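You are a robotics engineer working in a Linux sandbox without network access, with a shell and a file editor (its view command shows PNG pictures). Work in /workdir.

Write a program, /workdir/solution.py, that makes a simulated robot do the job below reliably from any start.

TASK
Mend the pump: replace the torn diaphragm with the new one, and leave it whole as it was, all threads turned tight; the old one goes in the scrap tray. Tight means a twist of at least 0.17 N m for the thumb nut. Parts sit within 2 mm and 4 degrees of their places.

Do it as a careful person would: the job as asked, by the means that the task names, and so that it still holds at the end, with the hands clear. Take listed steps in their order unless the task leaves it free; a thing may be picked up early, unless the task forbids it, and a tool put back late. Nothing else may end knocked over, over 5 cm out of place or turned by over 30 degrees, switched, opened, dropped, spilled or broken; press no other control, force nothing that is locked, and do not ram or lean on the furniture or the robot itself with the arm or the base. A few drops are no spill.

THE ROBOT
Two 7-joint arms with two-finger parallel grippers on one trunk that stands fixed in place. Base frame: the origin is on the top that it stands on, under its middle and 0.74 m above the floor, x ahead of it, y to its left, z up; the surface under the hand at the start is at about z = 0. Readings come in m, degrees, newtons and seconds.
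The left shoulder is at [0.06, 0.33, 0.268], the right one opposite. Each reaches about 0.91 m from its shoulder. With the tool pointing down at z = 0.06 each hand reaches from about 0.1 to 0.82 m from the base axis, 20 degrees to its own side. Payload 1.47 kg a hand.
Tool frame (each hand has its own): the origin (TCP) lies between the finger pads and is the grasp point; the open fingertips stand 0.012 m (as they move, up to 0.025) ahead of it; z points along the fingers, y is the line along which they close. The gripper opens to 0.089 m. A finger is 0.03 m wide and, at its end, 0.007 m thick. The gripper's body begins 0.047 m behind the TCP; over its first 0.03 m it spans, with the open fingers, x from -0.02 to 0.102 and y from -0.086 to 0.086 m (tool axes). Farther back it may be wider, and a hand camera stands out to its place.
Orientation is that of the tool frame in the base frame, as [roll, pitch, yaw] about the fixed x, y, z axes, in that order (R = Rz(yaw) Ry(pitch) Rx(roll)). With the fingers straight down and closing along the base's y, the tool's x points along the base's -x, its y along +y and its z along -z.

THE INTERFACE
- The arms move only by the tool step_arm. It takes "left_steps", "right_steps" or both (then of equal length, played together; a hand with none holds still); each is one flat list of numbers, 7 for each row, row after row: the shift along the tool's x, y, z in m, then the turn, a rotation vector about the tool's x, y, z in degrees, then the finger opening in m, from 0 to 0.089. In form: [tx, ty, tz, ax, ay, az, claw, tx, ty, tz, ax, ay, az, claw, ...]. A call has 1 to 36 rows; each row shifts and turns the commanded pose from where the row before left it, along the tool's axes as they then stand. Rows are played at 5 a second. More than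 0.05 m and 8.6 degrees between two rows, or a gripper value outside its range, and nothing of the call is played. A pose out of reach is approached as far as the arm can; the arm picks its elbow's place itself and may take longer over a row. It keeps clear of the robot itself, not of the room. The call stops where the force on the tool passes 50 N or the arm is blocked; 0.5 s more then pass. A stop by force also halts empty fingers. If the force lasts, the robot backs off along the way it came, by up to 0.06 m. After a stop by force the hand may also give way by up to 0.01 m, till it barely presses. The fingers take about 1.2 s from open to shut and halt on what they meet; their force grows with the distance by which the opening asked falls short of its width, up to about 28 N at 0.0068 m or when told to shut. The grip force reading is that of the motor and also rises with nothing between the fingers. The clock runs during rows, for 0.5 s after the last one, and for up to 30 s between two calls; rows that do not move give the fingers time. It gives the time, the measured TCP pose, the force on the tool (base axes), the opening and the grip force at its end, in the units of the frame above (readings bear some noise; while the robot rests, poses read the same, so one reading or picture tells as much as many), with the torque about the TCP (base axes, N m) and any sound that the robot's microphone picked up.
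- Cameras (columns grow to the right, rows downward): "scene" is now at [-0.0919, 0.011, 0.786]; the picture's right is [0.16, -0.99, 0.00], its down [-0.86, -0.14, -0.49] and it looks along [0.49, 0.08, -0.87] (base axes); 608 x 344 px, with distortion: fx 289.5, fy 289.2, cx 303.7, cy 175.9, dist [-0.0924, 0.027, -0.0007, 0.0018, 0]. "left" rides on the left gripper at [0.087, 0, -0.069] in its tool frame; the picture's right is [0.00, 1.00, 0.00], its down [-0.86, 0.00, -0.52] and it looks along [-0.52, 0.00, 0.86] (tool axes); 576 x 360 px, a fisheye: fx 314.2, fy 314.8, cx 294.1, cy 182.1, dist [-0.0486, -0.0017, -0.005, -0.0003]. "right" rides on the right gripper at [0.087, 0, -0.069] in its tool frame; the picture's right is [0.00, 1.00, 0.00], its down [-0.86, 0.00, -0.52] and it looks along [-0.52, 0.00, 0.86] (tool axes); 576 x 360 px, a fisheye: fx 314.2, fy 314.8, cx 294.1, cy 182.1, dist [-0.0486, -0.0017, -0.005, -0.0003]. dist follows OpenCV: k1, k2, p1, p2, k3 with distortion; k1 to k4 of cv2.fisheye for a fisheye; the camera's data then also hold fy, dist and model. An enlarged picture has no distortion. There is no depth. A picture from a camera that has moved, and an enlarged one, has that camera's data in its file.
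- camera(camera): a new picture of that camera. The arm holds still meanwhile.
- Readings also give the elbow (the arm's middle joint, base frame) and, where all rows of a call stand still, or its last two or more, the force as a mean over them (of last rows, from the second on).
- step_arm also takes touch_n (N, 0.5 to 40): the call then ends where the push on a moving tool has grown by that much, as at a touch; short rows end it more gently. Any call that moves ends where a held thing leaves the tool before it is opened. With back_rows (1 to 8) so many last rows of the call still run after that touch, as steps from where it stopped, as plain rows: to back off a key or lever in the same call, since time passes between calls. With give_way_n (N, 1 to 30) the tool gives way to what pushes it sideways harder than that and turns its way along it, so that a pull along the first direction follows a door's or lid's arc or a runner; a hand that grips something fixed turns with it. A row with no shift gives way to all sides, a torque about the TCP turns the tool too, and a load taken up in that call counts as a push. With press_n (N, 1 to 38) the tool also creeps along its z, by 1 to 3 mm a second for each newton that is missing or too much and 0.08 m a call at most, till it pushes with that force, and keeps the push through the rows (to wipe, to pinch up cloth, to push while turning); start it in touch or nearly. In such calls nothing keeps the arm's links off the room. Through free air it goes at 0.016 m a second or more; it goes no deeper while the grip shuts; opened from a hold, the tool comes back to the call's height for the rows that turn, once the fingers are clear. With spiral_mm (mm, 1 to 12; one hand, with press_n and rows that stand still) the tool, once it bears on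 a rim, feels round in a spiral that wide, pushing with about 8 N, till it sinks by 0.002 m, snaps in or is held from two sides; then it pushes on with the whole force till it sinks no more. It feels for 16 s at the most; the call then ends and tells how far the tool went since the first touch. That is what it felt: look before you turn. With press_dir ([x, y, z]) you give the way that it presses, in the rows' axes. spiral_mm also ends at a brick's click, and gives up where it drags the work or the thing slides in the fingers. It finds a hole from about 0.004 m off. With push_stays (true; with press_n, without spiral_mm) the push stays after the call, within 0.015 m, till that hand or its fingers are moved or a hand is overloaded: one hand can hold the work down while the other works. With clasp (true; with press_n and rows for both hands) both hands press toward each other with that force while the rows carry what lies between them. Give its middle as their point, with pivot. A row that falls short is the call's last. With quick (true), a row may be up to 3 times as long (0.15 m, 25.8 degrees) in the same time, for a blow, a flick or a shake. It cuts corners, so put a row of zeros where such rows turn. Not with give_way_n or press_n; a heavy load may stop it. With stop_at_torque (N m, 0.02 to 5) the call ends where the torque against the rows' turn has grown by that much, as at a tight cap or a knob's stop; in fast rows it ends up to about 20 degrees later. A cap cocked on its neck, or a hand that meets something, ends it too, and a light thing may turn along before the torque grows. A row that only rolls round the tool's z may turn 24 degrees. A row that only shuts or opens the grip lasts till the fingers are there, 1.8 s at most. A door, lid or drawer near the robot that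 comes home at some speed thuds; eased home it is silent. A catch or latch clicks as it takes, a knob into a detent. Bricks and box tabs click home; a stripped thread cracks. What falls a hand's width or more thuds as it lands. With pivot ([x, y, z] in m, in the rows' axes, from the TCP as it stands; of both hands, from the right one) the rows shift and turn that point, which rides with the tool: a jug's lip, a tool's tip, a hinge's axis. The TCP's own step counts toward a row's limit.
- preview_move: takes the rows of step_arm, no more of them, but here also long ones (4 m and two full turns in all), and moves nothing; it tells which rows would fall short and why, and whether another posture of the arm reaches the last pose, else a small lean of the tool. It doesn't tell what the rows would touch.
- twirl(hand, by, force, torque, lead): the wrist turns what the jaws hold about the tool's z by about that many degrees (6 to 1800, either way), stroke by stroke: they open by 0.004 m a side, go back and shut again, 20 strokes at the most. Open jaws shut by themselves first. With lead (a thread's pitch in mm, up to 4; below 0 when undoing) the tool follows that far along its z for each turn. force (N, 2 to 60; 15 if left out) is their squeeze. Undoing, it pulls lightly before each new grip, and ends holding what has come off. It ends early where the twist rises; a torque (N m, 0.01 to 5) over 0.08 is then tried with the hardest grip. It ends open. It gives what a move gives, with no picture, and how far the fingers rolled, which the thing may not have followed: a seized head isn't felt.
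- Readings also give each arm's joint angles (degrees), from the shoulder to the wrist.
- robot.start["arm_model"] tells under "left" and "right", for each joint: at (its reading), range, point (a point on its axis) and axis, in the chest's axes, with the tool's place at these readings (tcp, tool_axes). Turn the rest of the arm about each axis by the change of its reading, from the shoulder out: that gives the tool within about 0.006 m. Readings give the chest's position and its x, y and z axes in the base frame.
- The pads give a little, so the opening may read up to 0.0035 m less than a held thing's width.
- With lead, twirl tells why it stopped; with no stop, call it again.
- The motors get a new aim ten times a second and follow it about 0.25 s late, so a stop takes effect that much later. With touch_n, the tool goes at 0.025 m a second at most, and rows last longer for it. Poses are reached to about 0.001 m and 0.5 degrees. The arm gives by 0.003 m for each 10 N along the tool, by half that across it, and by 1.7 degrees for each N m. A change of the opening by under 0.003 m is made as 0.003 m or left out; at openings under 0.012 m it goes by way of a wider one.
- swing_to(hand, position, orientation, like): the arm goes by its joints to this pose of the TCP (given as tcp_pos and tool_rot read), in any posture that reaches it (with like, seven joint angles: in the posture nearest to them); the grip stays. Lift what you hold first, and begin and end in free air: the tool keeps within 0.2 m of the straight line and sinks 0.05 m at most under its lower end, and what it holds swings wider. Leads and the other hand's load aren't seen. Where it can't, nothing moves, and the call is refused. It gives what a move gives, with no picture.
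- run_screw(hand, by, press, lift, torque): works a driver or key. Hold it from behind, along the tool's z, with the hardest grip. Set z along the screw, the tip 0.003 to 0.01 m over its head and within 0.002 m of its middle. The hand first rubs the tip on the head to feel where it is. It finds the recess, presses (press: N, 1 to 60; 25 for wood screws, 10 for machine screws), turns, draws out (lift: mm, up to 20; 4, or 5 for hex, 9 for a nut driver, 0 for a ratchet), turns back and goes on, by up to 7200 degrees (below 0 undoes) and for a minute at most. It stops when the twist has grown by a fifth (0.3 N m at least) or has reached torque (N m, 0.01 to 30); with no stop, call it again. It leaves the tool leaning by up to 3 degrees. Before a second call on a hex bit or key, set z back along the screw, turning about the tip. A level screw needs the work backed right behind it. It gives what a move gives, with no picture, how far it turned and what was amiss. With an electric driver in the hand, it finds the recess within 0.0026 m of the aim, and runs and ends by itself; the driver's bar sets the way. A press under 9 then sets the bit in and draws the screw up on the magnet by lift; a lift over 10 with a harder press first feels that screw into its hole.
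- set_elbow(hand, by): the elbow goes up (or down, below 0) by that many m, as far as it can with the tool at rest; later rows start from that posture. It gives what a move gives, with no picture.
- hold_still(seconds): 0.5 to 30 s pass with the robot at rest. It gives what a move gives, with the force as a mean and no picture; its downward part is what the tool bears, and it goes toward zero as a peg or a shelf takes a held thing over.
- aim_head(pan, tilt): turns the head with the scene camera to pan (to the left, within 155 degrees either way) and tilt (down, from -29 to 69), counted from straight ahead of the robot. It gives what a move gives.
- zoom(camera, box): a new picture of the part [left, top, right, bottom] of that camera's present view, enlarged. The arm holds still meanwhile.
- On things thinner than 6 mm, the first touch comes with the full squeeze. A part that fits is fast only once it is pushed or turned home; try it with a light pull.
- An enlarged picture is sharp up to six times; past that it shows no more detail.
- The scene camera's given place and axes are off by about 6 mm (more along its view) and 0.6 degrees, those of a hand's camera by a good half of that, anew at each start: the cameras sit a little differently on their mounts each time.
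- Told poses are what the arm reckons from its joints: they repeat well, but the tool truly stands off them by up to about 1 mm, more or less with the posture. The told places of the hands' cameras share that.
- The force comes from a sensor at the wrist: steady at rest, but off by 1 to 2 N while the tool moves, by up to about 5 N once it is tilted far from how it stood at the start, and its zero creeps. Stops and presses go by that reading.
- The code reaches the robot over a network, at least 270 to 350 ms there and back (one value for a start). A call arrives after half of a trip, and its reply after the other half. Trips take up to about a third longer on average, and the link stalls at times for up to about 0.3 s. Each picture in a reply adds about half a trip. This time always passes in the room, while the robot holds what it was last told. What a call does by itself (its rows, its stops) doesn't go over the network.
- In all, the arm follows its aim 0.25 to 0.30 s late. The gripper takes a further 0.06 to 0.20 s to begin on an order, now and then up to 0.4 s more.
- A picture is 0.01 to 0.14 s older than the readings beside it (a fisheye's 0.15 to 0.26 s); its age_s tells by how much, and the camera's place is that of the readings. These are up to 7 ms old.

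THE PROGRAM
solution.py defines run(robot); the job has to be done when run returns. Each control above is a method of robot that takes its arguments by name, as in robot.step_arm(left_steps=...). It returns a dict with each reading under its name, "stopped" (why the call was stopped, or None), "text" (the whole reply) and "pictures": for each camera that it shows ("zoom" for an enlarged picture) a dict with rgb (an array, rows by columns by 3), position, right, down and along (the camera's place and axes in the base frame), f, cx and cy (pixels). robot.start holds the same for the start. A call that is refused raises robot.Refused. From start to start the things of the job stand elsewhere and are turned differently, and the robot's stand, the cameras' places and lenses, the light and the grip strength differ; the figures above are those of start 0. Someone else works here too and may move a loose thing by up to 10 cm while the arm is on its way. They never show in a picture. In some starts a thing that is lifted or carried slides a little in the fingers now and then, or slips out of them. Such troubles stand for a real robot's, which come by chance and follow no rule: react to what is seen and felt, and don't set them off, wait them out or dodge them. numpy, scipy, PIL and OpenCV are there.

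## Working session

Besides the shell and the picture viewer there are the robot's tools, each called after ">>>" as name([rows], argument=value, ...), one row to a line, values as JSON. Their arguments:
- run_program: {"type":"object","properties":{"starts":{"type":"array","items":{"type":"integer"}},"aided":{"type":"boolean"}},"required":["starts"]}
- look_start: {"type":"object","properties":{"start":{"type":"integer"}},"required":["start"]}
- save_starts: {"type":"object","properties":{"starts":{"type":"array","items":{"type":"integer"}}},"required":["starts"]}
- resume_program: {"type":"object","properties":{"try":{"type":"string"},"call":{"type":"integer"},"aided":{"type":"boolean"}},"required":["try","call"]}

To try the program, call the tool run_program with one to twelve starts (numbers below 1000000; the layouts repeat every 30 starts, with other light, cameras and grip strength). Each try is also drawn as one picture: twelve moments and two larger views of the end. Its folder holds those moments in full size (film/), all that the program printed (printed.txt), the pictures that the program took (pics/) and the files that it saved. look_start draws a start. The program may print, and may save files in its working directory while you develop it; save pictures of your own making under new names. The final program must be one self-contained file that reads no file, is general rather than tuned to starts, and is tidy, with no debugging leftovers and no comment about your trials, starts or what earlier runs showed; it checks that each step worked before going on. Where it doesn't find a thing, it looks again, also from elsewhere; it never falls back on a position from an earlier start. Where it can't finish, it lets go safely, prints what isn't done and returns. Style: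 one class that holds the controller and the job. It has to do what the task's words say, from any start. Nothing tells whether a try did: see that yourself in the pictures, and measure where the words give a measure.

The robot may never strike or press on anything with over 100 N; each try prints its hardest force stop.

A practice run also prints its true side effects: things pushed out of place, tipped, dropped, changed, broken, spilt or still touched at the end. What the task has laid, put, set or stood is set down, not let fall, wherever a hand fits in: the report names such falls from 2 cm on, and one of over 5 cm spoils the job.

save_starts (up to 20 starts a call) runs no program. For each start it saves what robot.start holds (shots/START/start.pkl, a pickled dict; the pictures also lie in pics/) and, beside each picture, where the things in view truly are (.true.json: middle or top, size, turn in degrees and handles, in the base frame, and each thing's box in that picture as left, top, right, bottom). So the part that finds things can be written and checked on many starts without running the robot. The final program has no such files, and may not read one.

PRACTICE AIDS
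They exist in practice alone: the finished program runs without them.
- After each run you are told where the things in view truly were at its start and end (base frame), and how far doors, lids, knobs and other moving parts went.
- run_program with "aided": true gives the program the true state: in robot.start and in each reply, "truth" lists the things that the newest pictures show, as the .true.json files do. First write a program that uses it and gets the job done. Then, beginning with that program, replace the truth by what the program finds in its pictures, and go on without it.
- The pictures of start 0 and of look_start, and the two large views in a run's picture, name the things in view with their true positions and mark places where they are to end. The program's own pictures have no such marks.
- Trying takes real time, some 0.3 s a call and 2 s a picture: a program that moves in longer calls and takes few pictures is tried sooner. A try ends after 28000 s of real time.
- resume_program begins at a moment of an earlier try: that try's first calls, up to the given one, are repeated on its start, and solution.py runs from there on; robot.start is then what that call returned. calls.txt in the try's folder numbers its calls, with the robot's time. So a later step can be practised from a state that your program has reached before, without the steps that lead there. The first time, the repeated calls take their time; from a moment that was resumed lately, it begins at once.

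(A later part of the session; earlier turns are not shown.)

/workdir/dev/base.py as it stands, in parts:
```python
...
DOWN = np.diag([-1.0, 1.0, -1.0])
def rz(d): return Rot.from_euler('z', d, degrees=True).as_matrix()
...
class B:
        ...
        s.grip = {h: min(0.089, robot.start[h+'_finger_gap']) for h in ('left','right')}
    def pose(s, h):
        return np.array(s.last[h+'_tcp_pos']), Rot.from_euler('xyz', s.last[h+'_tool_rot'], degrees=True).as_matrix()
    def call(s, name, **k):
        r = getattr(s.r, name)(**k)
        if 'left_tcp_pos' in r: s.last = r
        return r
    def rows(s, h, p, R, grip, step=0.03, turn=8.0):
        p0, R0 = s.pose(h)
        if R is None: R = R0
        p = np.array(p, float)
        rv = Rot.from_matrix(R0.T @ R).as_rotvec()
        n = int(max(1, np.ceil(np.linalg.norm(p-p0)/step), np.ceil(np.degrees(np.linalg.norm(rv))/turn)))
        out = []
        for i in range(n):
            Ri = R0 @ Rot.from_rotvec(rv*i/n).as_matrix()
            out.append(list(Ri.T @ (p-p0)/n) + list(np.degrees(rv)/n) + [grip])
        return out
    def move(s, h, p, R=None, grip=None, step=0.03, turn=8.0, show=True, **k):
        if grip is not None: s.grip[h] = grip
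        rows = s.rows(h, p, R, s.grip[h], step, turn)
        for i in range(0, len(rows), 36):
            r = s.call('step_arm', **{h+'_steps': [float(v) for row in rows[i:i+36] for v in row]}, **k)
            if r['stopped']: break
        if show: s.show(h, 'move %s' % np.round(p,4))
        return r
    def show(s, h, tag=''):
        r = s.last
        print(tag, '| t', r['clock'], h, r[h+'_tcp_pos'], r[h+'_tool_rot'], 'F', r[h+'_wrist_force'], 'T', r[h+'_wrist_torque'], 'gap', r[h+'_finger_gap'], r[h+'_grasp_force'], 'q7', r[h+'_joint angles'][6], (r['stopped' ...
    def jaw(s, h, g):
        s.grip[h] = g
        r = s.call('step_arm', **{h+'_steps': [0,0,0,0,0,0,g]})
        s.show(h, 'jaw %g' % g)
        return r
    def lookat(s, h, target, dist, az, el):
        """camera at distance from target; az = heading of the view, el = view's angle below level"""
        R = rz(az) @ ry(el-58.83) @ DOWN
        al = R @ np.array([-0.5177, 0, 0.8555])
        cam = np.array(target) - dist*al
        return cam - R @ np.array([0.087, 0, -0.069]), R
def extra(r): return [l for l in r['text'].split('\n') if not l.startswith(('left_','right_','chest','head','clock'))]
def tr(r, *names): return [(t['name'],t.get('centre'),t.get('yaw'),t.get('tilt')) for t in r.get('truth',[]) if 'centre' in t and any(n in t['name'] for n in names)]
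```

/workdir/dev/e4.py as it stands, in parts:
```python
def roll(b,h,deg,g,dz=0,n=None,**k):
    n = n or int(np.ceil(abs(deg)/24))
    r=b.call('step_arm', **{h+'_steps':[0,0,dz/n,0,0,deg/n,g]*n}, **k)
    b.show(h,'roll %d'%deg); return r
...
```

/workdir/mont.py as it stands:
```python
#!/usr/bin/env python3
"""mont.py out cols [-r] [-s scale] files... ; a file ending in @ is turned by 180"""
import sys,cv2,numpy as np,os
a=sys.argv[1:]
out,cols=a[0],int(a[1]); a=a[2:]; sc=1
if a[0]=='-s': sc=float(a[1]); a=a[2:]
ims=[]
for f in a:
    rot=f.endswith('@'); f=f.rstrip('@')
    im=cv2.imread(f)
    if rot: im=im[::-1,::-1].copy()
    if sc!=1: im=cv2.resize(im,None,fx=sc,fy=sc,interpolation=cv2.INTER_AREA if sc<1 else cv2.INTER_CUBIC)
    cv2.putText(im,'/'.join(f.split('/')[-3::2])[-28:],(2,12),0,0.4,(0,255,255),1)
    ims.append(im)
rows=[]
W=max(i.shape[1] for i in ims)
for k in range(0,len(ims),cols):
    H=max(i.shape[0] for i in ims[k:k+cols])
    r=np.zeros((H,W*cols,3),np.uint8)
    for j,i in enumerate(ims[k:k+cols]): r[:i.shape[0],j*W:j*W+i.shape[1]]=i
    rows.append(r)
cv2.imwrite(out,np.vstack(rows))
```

```bash
cd /workdir; d=$(ls -d runs/* | tail -1); cat $d/printed.txt | cut -c1-230 | grep -E "^   |jaw|stopped|0.13 "; cd $d/pics; ls *.png | tr '\n' ' '; /workdir/mont.py /workdir/pics/m.png 3 -s 0.8 $(ls *zoom.png | tail -9)
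```

```text
move [0.33 0.11 0.02] | t 442.9 left [0.3299, 0.1103, 0.0287] [180.0, -0.1, 179.7] F [-0.3, 0.3, -0.2] T [-0.04, -0.02, 0.0] gap 0.0244 27.5 q7 -141.7 stopped in row 5 (left hand): the force on the tool changed 
jaw 0.04 | t 444.4 left [0.3299, 0.1103, 0.0287] [180.0, -0.1, 179.7] F [0.1, 0.2, -0.5] T [-0.02, 0.01, 0.0] gap 0.0404 0.0 q7 -141.7 
    [('pump head', [0.248, 0.02, 0.079], -90.0, 0), ('thumb nut', [0.331, 0.16, 0.008], 94.0, 0), ('thumb nut', [0.33, 0.11, 0.008], 149.0, 0)]
    []
jaw 0 | t 454.8 left [0.2485, 0.0204, 0.0943] [-180.0, -0.3, -90.2] F [0.1, -0.2, -0.2] T [0.06, 0.0, 0.0] gap 0.054 28.6 q7 -35.3 
    []
move [0.248 0.02  0.13 ] | t 459.7 left [0.2484, 0.0203, 0.1309] [-180.0, 0.1, -90.3] F [0.0, 0.2, -1.3] T [-0.02, 0.0, -0.01] gap 0.054 27.5 q7 -36.4 
    [('valve plate', [0.248, 0.02, 0.06], -90.0, 0), ('pump head', [0.248, 0.02, 0.115], -90.0, 0)]
    [('valve plate', [0.248, 0.02, 0.06], -90.0, 0), ('pump head', [0.249, 0.019, 0.144], -90.0, 0), ('pump valve', [0.248, 0.009, 0.072], -90.0, 0)]
move [0.25 0.22 0.01] | t 468.6 left [0.2495, 0.2197, 0.0242] [180.0, -0.2, -90.2] F [-0.1, 0.4, 0.4] T [-0.04, -0.02, 0.01] gap 0.054 27.9 q7 -60.4 stopped in row 11 (left hand): the force on the tool changed
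jaw 0.075 | t 470.1 left [0.2501, 0.2194, 0.0242] [-179.9, -0.2, -90.3] F [-0.2, 0.0, -0.4] T [0.01, -0.04, 0.0] gap 0.0748 0.1 q7 -60.4 
    [('new diaphragm', [0.229, 0.135, 0.007], -72.0, 0), ('valve plate', [0.248, 0.02, 0.06], -90.0, 0), ('pump head', [0.25, 0.219, 0.009], -90.0, 0), ('pump valve', [0.248, 0.031, 0.072], -90.0, 0), ('pump valve', [0.248, 0.009,
jaw 0 | t 480.5 left [0.2483, 0.02, 0.0751] [179.9, 0.0, -90.3] F [0.1, -0.1, -0.2] T [0.01, 0.02, 0.0] gap 0.054 28.1 q7 -33.7 
    []
move [0.248 0.02  0.13 ] | t 488.2 left [0.2482, 0.0189, 0.1305] [179.9, 0.0, -90.3] F [0.1, -0.1, -1.1] T [0.0, 0.02, 0.0] gap 0.054 27.5 q7 -36.2 
    [('new diaphragm', [0.229, 0.135, 0.007], -72.0, 0), ('valve plate', [0.248, 0.019, 0.115], -90.0, 0), ('pump head', [0.25, 0.219, 0.009], -90.0, 0), ('pump valve', [0.248, 0.031, 0.127], -90.0, 0), ('pump valve', [0.248, 0.00
jaw 0.075 | t 500.6 left [0.1507, 0.1799, 0.0313] [-179.8, 0.0, -90.2] F [0.3, 0.1, -0.2] T [-0.02, 0.05, 0.0] gap 0.0748 0.0 q7 14.0 
    [('new diaphragm', [0.229, 0.135, 0.007], -72.0, 0), ('valve plate', [0.151, 0.18, 0.01], -91.0, 0), ('pump head', [0.25, 0.219, 0.009], -90.0, 0), ('torn diaphragm', [0.248, 0.02, 0.053], -90.0, 0)]
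147_left.png 157_left.png 158_zoom.png 161_zoom.png 164_zoom.png 166_zoom.png 173_zoom.png 176_zoom.png 179_zoom.png 187_zoom.png 188_zoom.png 
```

View /workdir/pics/m.png

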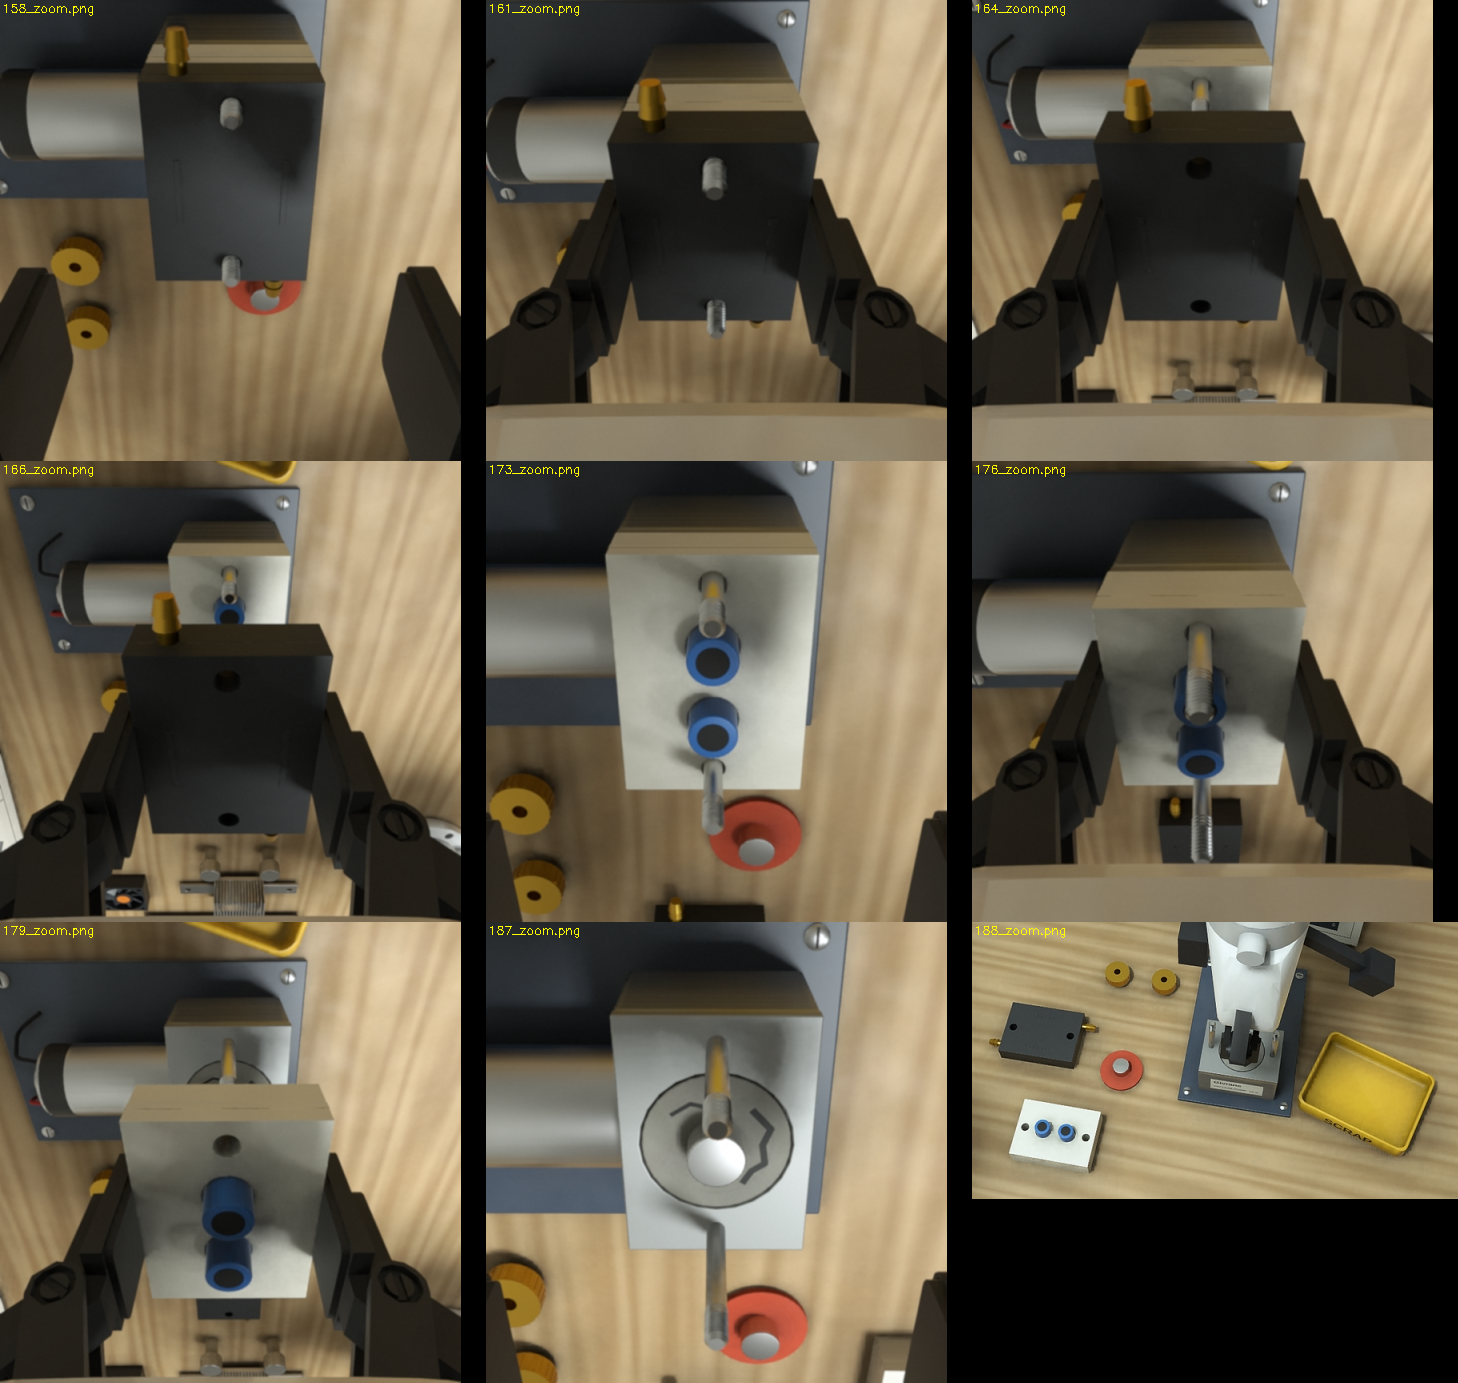

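```bash
cd /workdir; tail -1 runs/007_start0/calls.txt; python3 - <<'E'
s=open('dev/base.py').read()
s=s.replace("""    def pose(s, h):
        return""","""        s.cmd = {h: s.pose(h) for h in s.grip}
    def pose(s, h):
        return""")
s=s.replace("""        p0, R0 = s.pose(h)
        if R is None""","""        p0, R0 = s.cmd[h]
        if R is None""")
s=s.replace("""        if show: s.show""","""        s.cmd[h] = s.pose(h) if r['stopped'] else (np.array(p,float), s.cmd[h][1] if R is None else R)
        if show: s.show""")
s=s.replace("""    def lookat(""","""    def roll(s,h,deg,g,dz=0,n=None,**k):
        n = n or int(np.ceil(abs(deg)/24)); s.grip[h]=g
        r=s.call('step_arm', **{h+'_steps':[0,0,dz/n,0,0,deg/n,g]*n}, **k)
        p,R=s.cmd[h]
        s.cmd[h] = s.pose(h) if r['stopped'] or 'press_n' in k else (p+R[:,2]*dz, R@rz(deg))
        s.show(h,'roll %d'%deg); return r
    def lookat(""")
open('dev/base.py','w').write(s)
E
cat > dev/e6.py <<'E'
def run(robot):
    b = B(robot); h='left'
    b.grip['left']=0.03; b.grip['right']=0.089
    def look(box=None,*n):
        r=b.call('zoom',camera=h,box=box) if box else b.call('camera',camera=h)
        if n: print('   ',tr(r,*n))
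    G=DOWN@rz(-90)
    b.move(h, [0.248,0.02,0.13], G)
    b.move(h, [0.248,0.02,0.0775], G, step=0.01, touch_n=5)
    b.jaw(h,0.0)
    look([204,170,384,350])
    b.move(h, [0.248,0.02,0.10], G, step=0.002, touch_n=25)
    b.move(h, [0.248,0.02,0.15], G)
    look([174,100,414,350],'diaph')
    b.move(h, [0.241,-0.103,0.15], G)
    b.move(h, [0.241,-0.103,0.05], G)
    b.move(h, [0.241,-0.103,0.02], G, step=0.002, touch_n=3)
    b.jaw(h,0.03)
    b.move(h, [0.241,-0.103,0.15], G)
    look([194,80,394,260],'diaph')
    b.move(h, [0.248,0.02,0.13], G)
    look([194,80,394,260],'diaph')
    b.move(h, [0.229,0.135,0.15], DOWN)
    b.move(h, [0.229,0.135,0.05], DOWN)
    b.move(h, [0.229,0.135,0.0315], DOWN, step=0.005, touch_n=5)
    b.jaw(h,0.0)
    b.move(h, [0.229,0.135,0.15], DOWN)
    look([204,170,384,350],'diaph')
    b.move(h, [0.248,0.02,0.15], G)
    b.move(h, [0.248,0.02,0.09], G, step=0.01)
    b.move(h, [0.248,0.02,0.07], G, step=0.001, touch_n=5)
    look([204,170,384,350],'diaph')
    b.jaw(h,0.03)
    b.move(h, [0.248,0.02,0.15], G)
    look([194,80,394,260],'diaph')
    b.move(h, [0.151,0.18,0.15], G, grip=0.075)
    rows=b.rows(h,[0.151,0.18,0.0245],G,0.075)
    print(b.call('preview_move',left_steps=[float(v) for r in rows for v in r])['text'])
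    b.move(h, [0.151,0.18,0.033], G)
    b.jaw(h,0.0)
    b.move(h, [0.151,0.18,0.16], G)
    look([144,130,444,350],'valve')
    b.move(h, [0.248,0.02,0.16], G)
    b.move(h, [0.248,0.02,0.137], G, step=0.01)
    look([144,130,444,350],'valve')
    b.move(h, [0.248,0.02,0.07], G, step=0.002, touch_n=6)
    look([144,130,444,350],'valve')
E
cat dev/base.py dev/e6.py > solution.py
```

```text
158 506.3 s zoom
```

>>> resume_program(try="007_start0", call=158, aided=true)

```text
start 0: the program ran to its end; ended at 574 s after 39 calls; force stops 0; side effects: pump plate is still touched; picture: runs/008_start0/film.png
truly, at the start (base frame, m): new diaphragm middle [0.229, 0.135, 0.007], turned -72.0 degrees; valve plate middle [0.248, 0.02, 0.06], turned -90.0 degrees; pump head middle [0.248, 0.02, 0.079], turned -90.0 degrees; thumb nut middle [0.248, 0.049, 0.095], turned -90.0 degrees; thumb nut middle [0.248, -0.009, 0.095], turned -90.0 degrees; scrap tray top [0.241, -0.103, 0.004], turned -109.0 degrees; pump leaflet middle [0.531, 0.113, 0.133], turned -97.0 degrees; scrap tray middle [0.241, -0.103, 0.011], turned -109.0 degrees; knurled nut middle [0.268, 0.322, 0.014], turned -90.0 degrees; knurled nut middle [0.208, 0.322, 0.014], turned -90.0 degrees; small fan middle [0.368, 0.395, 0.008], turned -90.0 degrees; heat sink middle [0.238, 0.393, 0.019], turned -90.0 degrees
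truly, at the end (base frame, m): new diaphragm middle [0.248, 0.021, 0.053], turned 18.0 degrees; valve plate middle [0.248, 0.019, 0.06], turned -90.0 degrees; pump head middle [0.25, 0.219, 0.009], turned -90.0 degrees; pump valve middle [0.248, 0.03, 0.072], turned -91.0 degrees; pump valve middle [0.247, 0.008, 0.072], turned -94.0 degrees; thumb nut middle [0.331, 0.16, 0.008], turned 94.0 degrees; thumb nut middle [0.33, 0.11, 0.008], turned 149.0 degrees; torn diaphragm middle [0.241, -0.103, 0.011], turned -90.0 degrees; scrap tray top [0.241, -0.103, 0.004], turned -109.0 degrees; scrap tray middle [0.241, -0.103, 0.011], turned -109.0 degrees; pump leaflet middle [0.531, 0.113, 0.133], turned -97.0 degrees; knurled nut middle [0.268, 0.322, 0.014], turned -90.0 degrees; knurled nut middle [0.208, 0.322, 0.014], turned -90.0 degrees; heat sink middle [0.238, 0.393, 0.019], turned -90.0 degrees; small fan middle [0.368, 0.395, 0.008], turned -90.0 degrees
545.0 left [0.2483, 0.0207, 0.0899] [179.9, 0.0, -89.9] F [0.3, 0.2, -0.3] T [-0.03, 0.05, 0.0] gap 0.016 27.7 q7 18.9 
move [0.248 0.02  0.07 ] | t 549.1 left [0.2481, 0.0203, 0.0774] [-180.0, 0.0, -89.9] F [0.2, -0.1, 0.1] T [0.01, 0.05, 0.0] gap 0.016 28.0 q7 19.5 stopped in row 16 (left hand): the force on the tool changed
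    [('new diaphragm', [0.248, 0.021, 0.053], 18.0, 0)]
jaw 0.03 | t 551.0 left [0.2481, 0.0203, 0.0773] [179.9, 0.0, -89.9] F [0.3, 0.0, -0.3] T [0.0, 0.05, 0.0] gap 0.0296 0.2 q7 19.5 
move [0.248 0.02  0.15 ] | t 552.4 left [0.2483, 0.0202, 0.1503] [-180.0, -0.1, -89.9] F [0.4, -0.3, -0.4] T [0.04, 0.05, 0.0] gap 0.0296 0.0 q7 17.2 
    [('new diaphragm', [0.248, 0.021, 0.053], 18.0, 0)]
move [0.151 0.18  0.15 ] | t 555.1 left [0.1508, 0.1804, 0.1493] [-179.8, -0.3, -90.0] F [0.4, 0.0, -0.2] T [-0.01, 0.05, 0.0] gap 0.0748 0.1 q7 16.0 
left hand would fall short: row 5 (row 5: the arm would meet the robot's body; short by 0.007 m and 0.0 degrees; no clear posture reaches the last pose from here; it does with the tool turned by [0.0, -15.0, 0.0] degrees about the base axes)
move [0.151 0.18  0.033] | t 557.3 left [0.1511, 0.1804, 0.0331] [179.6, 0.0, -89.9] F [0.7, 0.2, 0.0] T [-0.03, 0.09, 0.01] gap 0.0748 0.0 q7 13.6 
jaw 0 | t 559.5 left [0.1511, 0.18, 0.0334] [179.8, -0.2, -90.0] F [0.4, -0.1, 0.2] T [0.04, 0.1, 0.0] gap 0.054 27.6 q7 13.5 
move [0.151 0.18  0.16 ] | t 561.3 left [0.151, 0.1807, 0.1607] [179.7, -0.2, -90.0] F [0.5, 0.1, -1.2] T [-0.02, 0.07, 0.0] gap 0.054 27.6 q7 21.2 
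    [('valve plate', [0.151, 0.18, 0.137], -90.0, 0), ('pump valve', [0.151, 0.191, 0.149], -91.0, 0), ('pump valve', [0.151, 0.169, 0.149], -94.0, 0)]
move [0.248 0.02  0.16 ] | t 564.8 left [0.2483, 0.0198, 0.1612] [179.8, -0.2, -90.0] F [0.3, 0.0, -1.0] T [0.0, 0.04, 0.0] gap 0.054 27.7 q7 20.1 
move [0.248 0.02  0.137] | t 566.2 left [0.2485, 0.0197, 0.1378] [179.8, -0.2, -90.0] F [0.4, 0.0, -0.9] T [0.0, 0.05, 0.0] gap 0.054 27.2 q7 20.2 
    [('valve plate', [0.248, 0.019, 0.115], -90.0, 0), ('pump valve', [0.248, 0.03, 0.127], -91.0, 0), ('pump valve', [0.248, 0.008, 0.127], -94.0, 0)]
move [0.248 0.02  0.07 ] | t 573.5 left [0.2477, 0.0196, 0.0831] [179.8, -0.2, -90.0] F [0.7, 0.1, 0.1] T [0.0, 0.07, 0.01] gap 0.054 28.0 q7 21.2 stopped in row 30 (left hand): the force on the tool changed
    [('valve plate', [0.248, 0.019, 0.06], -90.0, 0), ('pump valve', [0.248, 0.03, 0.072], -91.0, 0), ('pump valve', [0.247, 0.008, 0.072], -94.0, 0)]
```

```bash
cd /workdir; d=$(ls -d runs/* | tail -1); cat $d/printed.txt | cut -c1-330 | grep -vE "^move.*[0-9] $" | head -30; cd $d/pics; ls *.png | tr '\n' ' '; /workdir/mont.py /workdir/pics/m.png 4 -s 0.65 $(ls *zoom.png | tail -10)
```

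```text
jaw 0 | t 512.1 left [0.248, 0.0198, 0.077] [-179.6, 0.1, -90.3] F [0.4, 0.1, -0.1] T [-0.01, 0.06, 0.0] gap 0.016 28.0 q7 21.7 
    [('new diaphragm', [0.229, 0.135, 0.007], -72.0, 0), ('torn diaphragm', [0.249, 0.021, 0.126], -90.0, 0)]
move [ 0.241 -0.103  0.02 ] | t 523.8 left [0.2407, -0.1031, 0.0351] [-179.6, 0.0, -90.3] F [0.2, -0.2, -0.1] T [0.01, 0.05, 0.01] gap 0.016 28.0 q7 25.5 stopped in row 10 (left hand): the force on the tool changed
jaw 0.03 | t 525.2 left [0.2407, -0.1031, 0.035] [-179.7, 0.0, -90.3] F [0.4, 0.0, -0.3] T [0.0, 0.06, 0.0] gap 0.0296 0.1 q7 25.5 
    [('new diaphragm', [0.229, 0.135, 0.007], -72.0, 0), ('torn diaphragm', [0.241, -0.103, 0.011], -90.0, 0)]
    [('new diaphragm', [0.229, 0.135, 0.007], -72.0, 0)]
jaw 0 | t 537.7 left [0.2288, 0.1349, 0.0317] [-179.9, -0.3, -179.9] F [0.2, 0.2, -0.2] T [-0.02, 0.04, 0.0] gap 0.016 28.3 q7 -76.8 
    [('new diaphragm', [0.229, 0.136, 0.125], -72.0, 0)]
move [0.248 0.02  0.07 ] | t 549.1 left [0.2481, 0.0203, 0.0774] [-180.0, 0.0, -89.9] F [0.2, -0.1, 0.1] T [0.01, 0.05, 0.0] gap 0.016 28.0 q7 19.5 stopped in row 16 (left hand): the force on the tool changed
    [('new diaphragm', [0.248, 0.021, 0.053], 18.0, 0)]
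jaw 0.03 | t 551.0 left [0.2481, 0.0203, 0.0773] [179.9, 0.0, -89.9] F [0.3, 0.0, -0.3] T [0.0, 0.05, 0.0] gap 0.0296 0.2 q7 19.5 
    [('new diaphragm', [0.248, 0.021, 0.053], 18.0, 0)]
left hand would fall short: row 5 (row 5: the arm would meet the robot's body; short by 0.007 m and 0.0 degrees; no clear posture reaches the last pose from here; it does with the tool turned by [0.0, -15.0, 0.0] degrees about the base axes)
jaw 0 | t 559.5 left [0.1511, 0.18, 0.0334] [179.8, -0.2, -90.0] F [0.4, -0.1, 0.2] T [0.04, 0.1, 0.0] gap 0.054 27.6 q7 13.5 
    [('valve plate', [0.151, 0.18, 0.137], -90.0, 0), ('pump valve', [0.151, 0.191, 0.149], -91.0, 0), ('pump valve', [0.151, 0.169, 0.149], -94.0, 0)]
    [('valve plate', [0.248, 0.019, 0.115], -90.0, 0), ('pump valve', [0.248, 0.03, 0.127], -91.0, 0), ('pump valve', [0.248, 0.008, 0.127], -94.0, 0)]
move [0.248 0.02  0.07 ] | t 573.5 left [0.2477, 0.0196, 0.0831] [179.8, -0.2, -90.0] F [0.7, 0.1, 0.1] T [0.0, 0.07, 0.01] gap 0.054 28.0 q7 21.2 stopped in row 30 (left hand): the force on the tool changed
    [('valve plate', [0.248, 0.019, 0.06], -90.0, 0), ('pump valve', [0.248, 0.03, 0.072], -91.0, 0), ('pump valve', [0.247, 0.008, 0.072], -94.0, 0)]
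190_zoom.png 194_zoom.png 197_zoom.png 203_zoom.png 205_zoom.png 212_zoom.png 216_zoom.png 219_zoom.png 226_zoom.png 229_zoom.png 231_zoom.png 
```

View /workdir/pics/m.png

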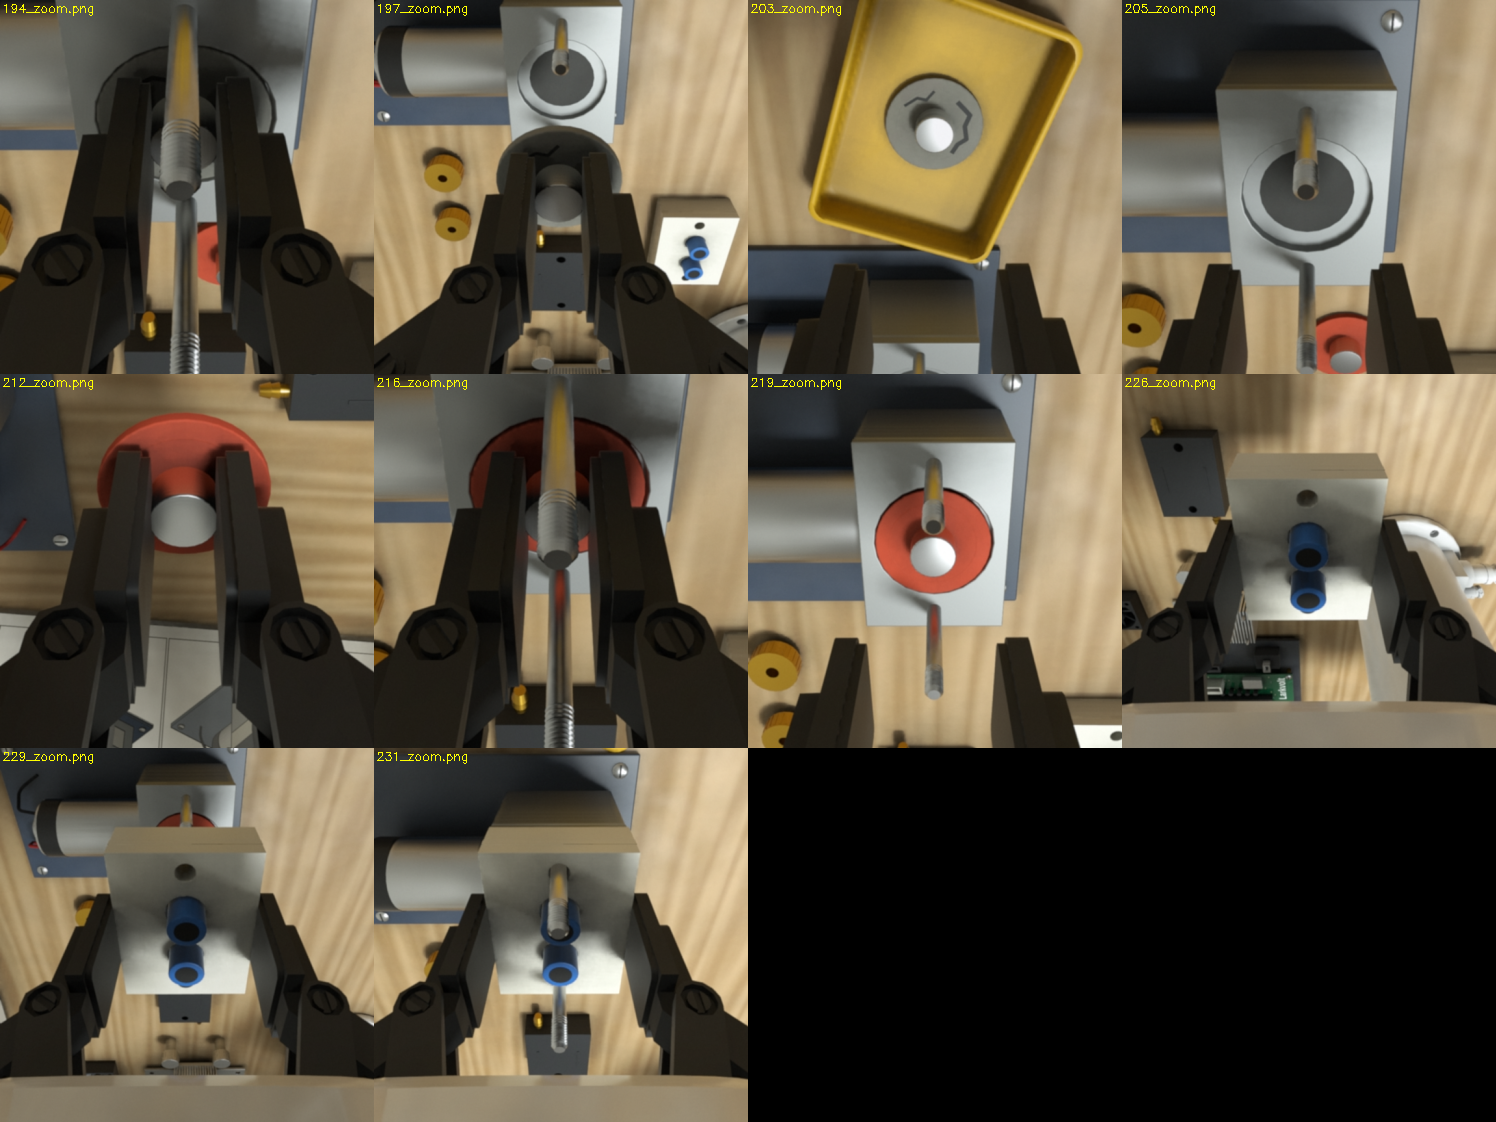

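```bash
cd /workdir; tail -1 runs/008_start0/calls.txt; cat > dev/e7.py <<'E'
def run(robot):
    b = B(robot); h='left'
    b.grip['left']=0.0; b.grip['right']=0.089
    def look(box=None,*n):
        r=b.call('zoom',camera=h,box=box) if box else b.call('camera',camera=h)
        if n: print('   ',tr(r,*n))
    G=DOWN@rz(-90)
    b.jaw(h,0.075)
    b.move(h, [0.248,0.02,0.16], G)
    b.move(h, [0.25,0.219,0.16], G)
    b.move(h, [0.25,0.219,0.025], G)
    b.jaw(h,0.0)
    b.move(h, [0.25,0.219,0.15], G)
    b.move(h, [0.248,0.02,0.15], G)
    b.move(h, [0.248,0.02,0.128], G, step=0.01)
    b.move(h, [0.248,0.02,0.085], G, step=0.002, touch_n=6)
    look([144,130,444,350],'valve','head')
    b.jaw(h,0.075)
    b.move(h, [0.248,0.02,0.16], G)
    N=DOWN@rz(-150)
    b.move(h, [0.331,0.16,0.16], N, grip=0.04)
    b.move(h, [0.331,0.16,0.029], N)
    b.jaw(h,0.0)
    b.move(h, [0.331,0.16,0.15], N)
    N=DOWN@rz(-255)
    b.move(h, [0.248,0.049,0.15], DOWN@rz(-200))
    b.move(h, [0.248,0.049,0.133], N)
    look([204,150,384,330],'thumb')
    b.move(h, [0.248,0.049,0.11], N, step=0.001, touch_n=3)
    look([204,150,384,330],'thumb')
    for k in range(10):
        if k<2:
            r=b.roll(h,264,0.0,press_n=4,stop_at_torque=0.08)
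        elif k<7:
            r=b.roll(h,264,0.0,dz=0.00073,stop_at_torque=0.08)
        else:
            r=b.roll(h,264,0.0,dz=0.00073,n=33,stop_at_torque=0.08)
        print(extra(r))
        look([204,150,384,330],'thumb')
        if r['stopped']: break
        b.jaw(h,0.033)
        b.roll(h,-264,0.033)
        b.jaw(h,0.0)
    for k in range(4):
        r=b.call('hold_still',seconds=0.6); b.show(h,'still')
        if abs(r['left_wrist_torque'][2])>0.25: break
        b.roll(h,5,0.0,n=2)
E
cat dev/base.py dev/e7.py > solution.py
```

```text
197 573.8 s zoom
```

>>> resume_program(try="008_start0", call=197, aided=true)

```text
start 0: the program ran to its end; ended at 640 s after 36 calls; force stops 0; side effects: none; picture: runs/009_start0/film.png
truly, at the start (base frame, m): new diaphragm middle [0.229, 0.135, 0.007], turned -72.0 degrees; valve plate middle [0.248, 0.02, 0.06], turned -90.0 degrees; pump head middle [0.248, 0.02, 0.079], turned -90.0 degrees; thumb nut middle [0.248, 0.049, 0.095], turned -90.0 degrees; thumb nut middle [0.248, -0.009, 0.095], turned -90.0 degrees; scrap tray top [0.241, -0.103, 0.004], turned -109.0 degrees; pump leaflet middle [0.531, 0.113, 0.133], turned -97.0 degrees; scrap tray middle [0.241, -0.103, 0.011], turned -109.0 degrees; knurled nut middle [0.268, 0.322, 0.014], turned -90.0 degrees; knurled nut middle [0.208, 0.322, 0.014], turned -90.0 degrees; small fan middle [0.368, 0.395, 0.008], turned -90.0 degrees; heat sink middle [0.238, 0.393, 0.019], turned -90.0 degrees
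truly, at the end (base frame, m): new diaphragm middle [0.248, 0.021, 0.053], turned 18.0 degrees; valve plate middle [0.248, 0.019, 0.06], turned -90.0 degrees; pump head middle [0.249, 0.02, 0.079], turned -90.0 degrees; thumb nut middle [0.344, 0.179, 0.01], turned 99.0 degrees; thumb nut middle [0.33, 0.11, 0.008], turned 149.0 degrees; torn diaphragm middle [0.241, -0.103, 0.011], turned -90.0 degrees; scrap tray top [0.241, -0.103, 0.004], turned -109.0 degrees; scrap tray middle [0.241, -0.103, 0.011], turned -109.0 degrees; pump leaflet middle [0.531, 0.113, 0.133], turned -97.0 degrees; knurled nut middle [0.268, 0.322, 0.014], turned -90.0 degrees; knurled nut middle [0.208, 0.322, 0.014], turned -90.0 degrees; heat sink middle [0.238, 0.393, 0.019], turned -90.0 degrees; small fan middle [0.368, 0.395, 0.008], turned -90.0 degrees
248 0.049 0.11 ] | t 615.2 left [0.2473, 0.0506, 0.1223] [179.7, 0.2, 74.9] F [0.8, 0.1, 0.0] T [-0.03, 0.1, 0.0] gap 0.0 14.7 q7 163.3 stopped in row 13 (left hand): the force on the tool changed
    [('thumb nut', [0.344, 0.179, 0.01], 99.0, 44), ('thumb nut', [0.33, 0.11, 0.008], 149.0, 0)]
roll 264 | t 620.1 left [0.2472, 0.0504, 0.1223] [-179.6, 0.0, 170.6] F [-0.3, -1.1, 3.2] T [-0.05, 0.07, -0.01] gap 0.0 15.5 q7 -83.9 
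["left joints allow a turn about the tool's z of: [100.0, -290.0]"]
    [('thumb nut', [0.344, 0.179, 0.01], 99.0, 44), ('thumb nut', [0.33, 0.11, 0.008], 149.0, 0)]
jaw 0.033 | t 622.2 left [0.2473, 0.0505, 0.1213] [-179.8, 0.0, 170.7] F [0.7, 0.0, -0.1] T [-0.01, 0.1, 0.0] gap 0.0328 0.2 q7 -83.3 
roll -264 | t 625.2 left [0.2478, 0.0502, 0.1217] [179.9, 0.0, 75.0] F [0.5, 0.3, -0.3] T [-0.06, 0.09, 0.0] gap 0.0328 0.0 q7 152.5 
jaw 0 | t 627.0 left [0.2483, 0.0499, 0.1218] [179.8, 0.1, 75.1] F [1.8, -0.5, -0.3] T [-0.01, 0.01, 0.01] gap 0.0036 28.2 q7 152.6 
roll 264 | t 628.4 left [0.2471, 0.0502, 0.1224] [179.7, -0.2, 50.5] F [0.0, -0.2, 0.8] T [-0.03, 0.07, -0.01] gap 0.0 22.6 q7 129.5 stopped in row 2 (left hand): the held thing left the tool; 
["left joints allow a turn about the tool's z of: [340.0, -60.0]", 'stopped in row 2 (left hand): the held thing left the tool; the commanded pose is now the measured one']
    [('thumb nut', [0.344, 0.179, 0.01], 99.0, 44), ('thumb nut', [0.33, 0.11, 0.008], 149.0, 0)]
still | t 630.3 left [0.2475, 0.0502, 0.1224] [179.7, -0.2, 50.5] F [0.5, 0.0, -0.1] T [0.0, 0.07, -0.01] gap 0.0 22.7 q7 130.3 
roll 5 | t 631.5 left [0.2474, 0.0502, 0.1224] [179.7, -0.2, 45.2] F [0.3, 0.2, -0.2] T [-0.03, 0.05, 0.0] gap 0.0 22.8 q7 125.4 
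still | t 632.9 left [0.2475, 0.0502, 0.1224] [179.7, -0.2, 45.2] F [0.2, 0.1, 0.0] T [-0.01, 0.02, 0.0] gap 0.0 23.0 q7 125.5 
roll 5 | t 634.2 left [0.2475, 0.0503, 0.1224] [179.7, -0.2, 40.5] F [0.5, 0.0, 0.0] T [0.0, 0.08, 0.0] gap 0.0 22.1 q7 121.2 
still | t 635.6 left [0.2475, 0.0503, 0.1224] [179.7, -0.2, 40.5] F [0.5, 0.1, -0.1] T [-0.01, 0.06, 0.0] gap 0.0 22.5 q7 121.2 
roll 5 | t 636.8 left [0.2475, 0.0504, 0.1223] [179.7, -0.3, 35.4] F [0.6, 0.1, -0.2] T [-0.03, 0.09, -0.01] gap 0.0 22.9 q7 116.5 
still | t 638.2 left [0.2474, 0.0503, 0.1223] [179.7, -0.3, 35.4] F [0.8, 0.0, -0.1] T [-0.02, 0.11, -0.01] gap 0.0 22.3 q7 116.6 
roll 5 | t 639.4 left [0.2473, 0.0502, 0.1223] [179.7, -0.2, 30.3] F [0.4, 0.1, -0.1] T [-0.03, 0.05, 0.0] gap 0.0 22.3 q7 112.6
```

```bash
cd /workdir; d=$(ls -d runs/* | tail -1); cat $d/printed.txt | cut -c1-260 | grep -vE "^move.*[0-9] $|^jaw|^roll -" | head -60
```

```text
move [0.248 0.02  0.085] | t 594.4 left [0.2488, 0.0191, 0.0942] [179.9, 0.2, -89.9] F [0.5, -0.1, 0.0] T [0.01, 0.09, 0.0] gap 0.054 28.5 q7 18.8 stopped in row 20 (left hand): the force on the tool changed
    [('valve plate', [0.248, 0.019, 0.06], -90.0, 0), ('pump head', [0.249, 0.019, 0.079], -90.0, 0), ('pump valve', [0.248, 0.03, 0.072], -91.0, 0), ('pump valve', [0.248, 0.008, 0.072], -94.0, 0)]
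    [('thumb nut', [0.344, 0.179, 0.01], 99.0, 44), ('thumb nut', [0.33, 0.11, 0.008], 149.0, 0)]
move [0.248 0.049 0.11 ] | t 615.2 left [0.2473, 0.0506, 0.1223] [179.7, 0.2, 74.9] F [0.8, 0.1, 0.0] T [-0.03, 0.1, 0.0] gap 0.0 14.7 q7 163.3 stopped in row 13 (left hand): the force on the tool changed
    [('thumb nut', [0.344, 0.179, 0.01], 99.0, 44), ('thumb nut', [0.33, 0.11, 0.008], 149.0, 0)]
roll 264 | t 620.1 left [0.2472, 0.0504, 0.1223] [-179.6, 0.0, 170.6] F [-0.3, -1.1, 3.2] T [-0.05, 0.07, -0.01] gap 0.0 15.5 q7 -83.9 
["left joints allow a turn about the tool's z of: [100.0, -290.0]"]
    [('thumb nut', [0.344, 0.179, 0.01], 99.0, 44), ('thumb nut', [0.33, 0.11, 0.008], 149.0, 0)]
roll 264 | t 628.4 left [0.2471, 0.0502, 0.1224] [179.7, -0.2, 50.5] F [0.0, -0.2, 0.8] T [-0.03, 0.07, -0.01] gap 0.0 22.6 q7 129.5 stopped in row 2 (left hand): the held thing left the tool; 
["left joints allow a turn about the tool's z of: [340.0, -60.0]", 'stopped in row 2 (left hand): the held thing left the tool; the commanded pose is now the measured one']
    [('thumb nut', [0.344, 0.179, 0.01], 99.0, 44), ('thumb nut', [0.33, 0.11, 0.008], 149.0, 0)]
still | t 630.3 left [0.2475, 0.0502, 0.1224] [179.7, -0.2, 50.5] F [0.5, 0.0, -0.1] T [0.0, 0.07, -0.01] gap 0.0 22.7 q7 130.3 
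roll 5 | t 631.5 left [0.2474, 0.0502, 0.1224] [179.7, -0.2, 45.2] F [0.3, 0.2, -0.2] T [-0.03, 0.05, 0.0] gap 0.0 22.8 q7 125.4 
still | t 632.9 left [0.2475, 0.0502, 0.1224] [179.7, -0.2, 45.2] F [0.2, 0.1, 0.0] T [-0.01, 0.02, 0.0] gap 0.0 23.0 q7 125.5 
roll 5 | t 634.2 left [0.2475, 0.0503, 0.1224] [179.7, -0.2, 40.5] F [0.5, 0.0, 0.0] T [0.0, 0.08, 0.0] gap 0.0 22.1 q7 121.2 
still | t 635.6 left [0.2475, 0.0503, 0.1224] [179.7, -0.2, 40.5] F [0.5, 0.1, -0.1] T [-0.01, 0.06, 0.0] gap 0.0 22.5 q7 121.2 
roll 5 | t 636.8 left [0.2475, 0.0504, 0.1223] [179.7, -0.3, 35.4] F [0.6, 0.1, -0.2] T [-0.03, 0.09, -0.01] gap 0.0 22.9 q7 116.5 
still | t 638.2 left [0.2474, 0.0503, 0.1223] [179.7, -0.3, 35.4] F [0.8, 0.0, -0.1] T [-0.02, 0.11, -0.01] gap 0.0 22.3 q7 116.6 
roll 5 | t 639.4 left [0.2473, 0.0502, 0.1223] [179.7, -0.2, 30.3] F [0.4, 0.1, -0.1] T [-0.03, 0.05, 0.0] gap 0.0 22.3 q7 112.6 
```

```bash
cd /workdir; d=runs/009_start0; cat $d/printed.txt | cut -c1-200 | sed -n 9,20p; cd $d/pics; ls *.png | tr '\n' ' '
```

```text
move [0.248 0.02  0.085] | t 594.4 left [0.2488, 0.0191, 0.0942] [179.9, 0.2, -89.9] F [0.5, -0.1, 0.0] T [0.01, 0.09, 0.0] gap 0.054 28.5 q7 18.8 stopped in row 20 (left hand): the force on the tool 
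    [('valve plate', [0.248, 0.019, 0.06], -90.0, 0), ('pump head', [0.249, 0.019, 0.079], -90.0, 0), ('pump valve', [0.248, 0.03, 0.072], -91.0, 0), ('pump valve', [0.248, 0.008, 0.072], -94.0, 0)]
jaw 0.075 | t 596.5 left [0.2486, 0.0202, 0.0942] [179.9, 0.2, -89.9] F [0.1, 0.1, -0.2] T [-0.02, 0.01, 0.0] gap 0.0748 0.2 q7 18.8 
move [0.248 0.02  0.16 ] | t 598.0 left [0.2474, 0.0203, 0.1606] [179.9, -0.1, -90.0] F [0.5, 0.2, -0.3] T [-0.03, 0.07, 0.0] gap 0.0748 0.1 q7 17.0 
move [0.331 0.16  0.16 ] | t 600.4 left [0.3305, 0.161, 0.1597] [179.8, -0.2, -30.0] F [0.4, 0.3, -0.2] T [-0.06, 0.05, 0.0] gap 0.0396 0.2 q7 51.1 
move [0.331 0.16  0.029] | t 602.3 left [0.3321, 0.1599, 0.0323] [-179.7, -0.3, -30.1] F [1.1, 0.7, 7.0] T [0.08, 0.07, -0.01] gap 0.0416 1.4 q7 55.6 
jaw 0 | t 604.1 left [0.3307, 0.1608, 0.0285] [-179.9, -0.2, -30.1] F [0.5, 0.2, -0.2] T [-0.03, 0.07, -0.01] gap 0.0 15.2 q7 55.5 
move [0.331 0.16  0.15 ] | t 606.8 left [0.3303, 0.1615, 0.15] [-179.9, -0.2, -30.1] F [0.4, 0.2, -0.3] T [-0.03, 0.05, -0.01] gap 0.0 15.0 q7 51.1 
move [0.248 0.049 0.15 ] | t 609.1 left [0.2468, 0.05, 0.1496] [179.7, -0.1, 19.8] F [0.4, 0.1, -0.4] T [-0.02, 0.07, 0.0] gap 0.0 15.5 q7 115.2 
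move [0.248 0.049 0.133] | t 611.4 left [0.2477, 0.0508, 0.1323] [179.7, 0.2, 75.0] F [0.4, 0.2, -0.1] T [-0.04, 0.05, -0.01] gap 0.0 15.0 q7 163.0 
    [('thumb nut', [0.344, 0.179, 0.01], 99.0, 44), ('thumb nut', [0.33, 0.11, 0.008], 149.0, 0)]
move [0.248 0.049 0.11 ] | t 615.2 left [0.2473, 0.0506, 0.1223] [179.7, 0.2, 74.9] F [0.8, 0.1, 0.0] T [-0.03, 0.1, 0.0] gap 0.0 14.7 q7 163.3 stopped in row 13 (left hand): the force on the tool cha
233_zoom.png 244_zoom.png 253_zoom.png 255_zoom.png 257_zoom.png 263_zoom.png 
```

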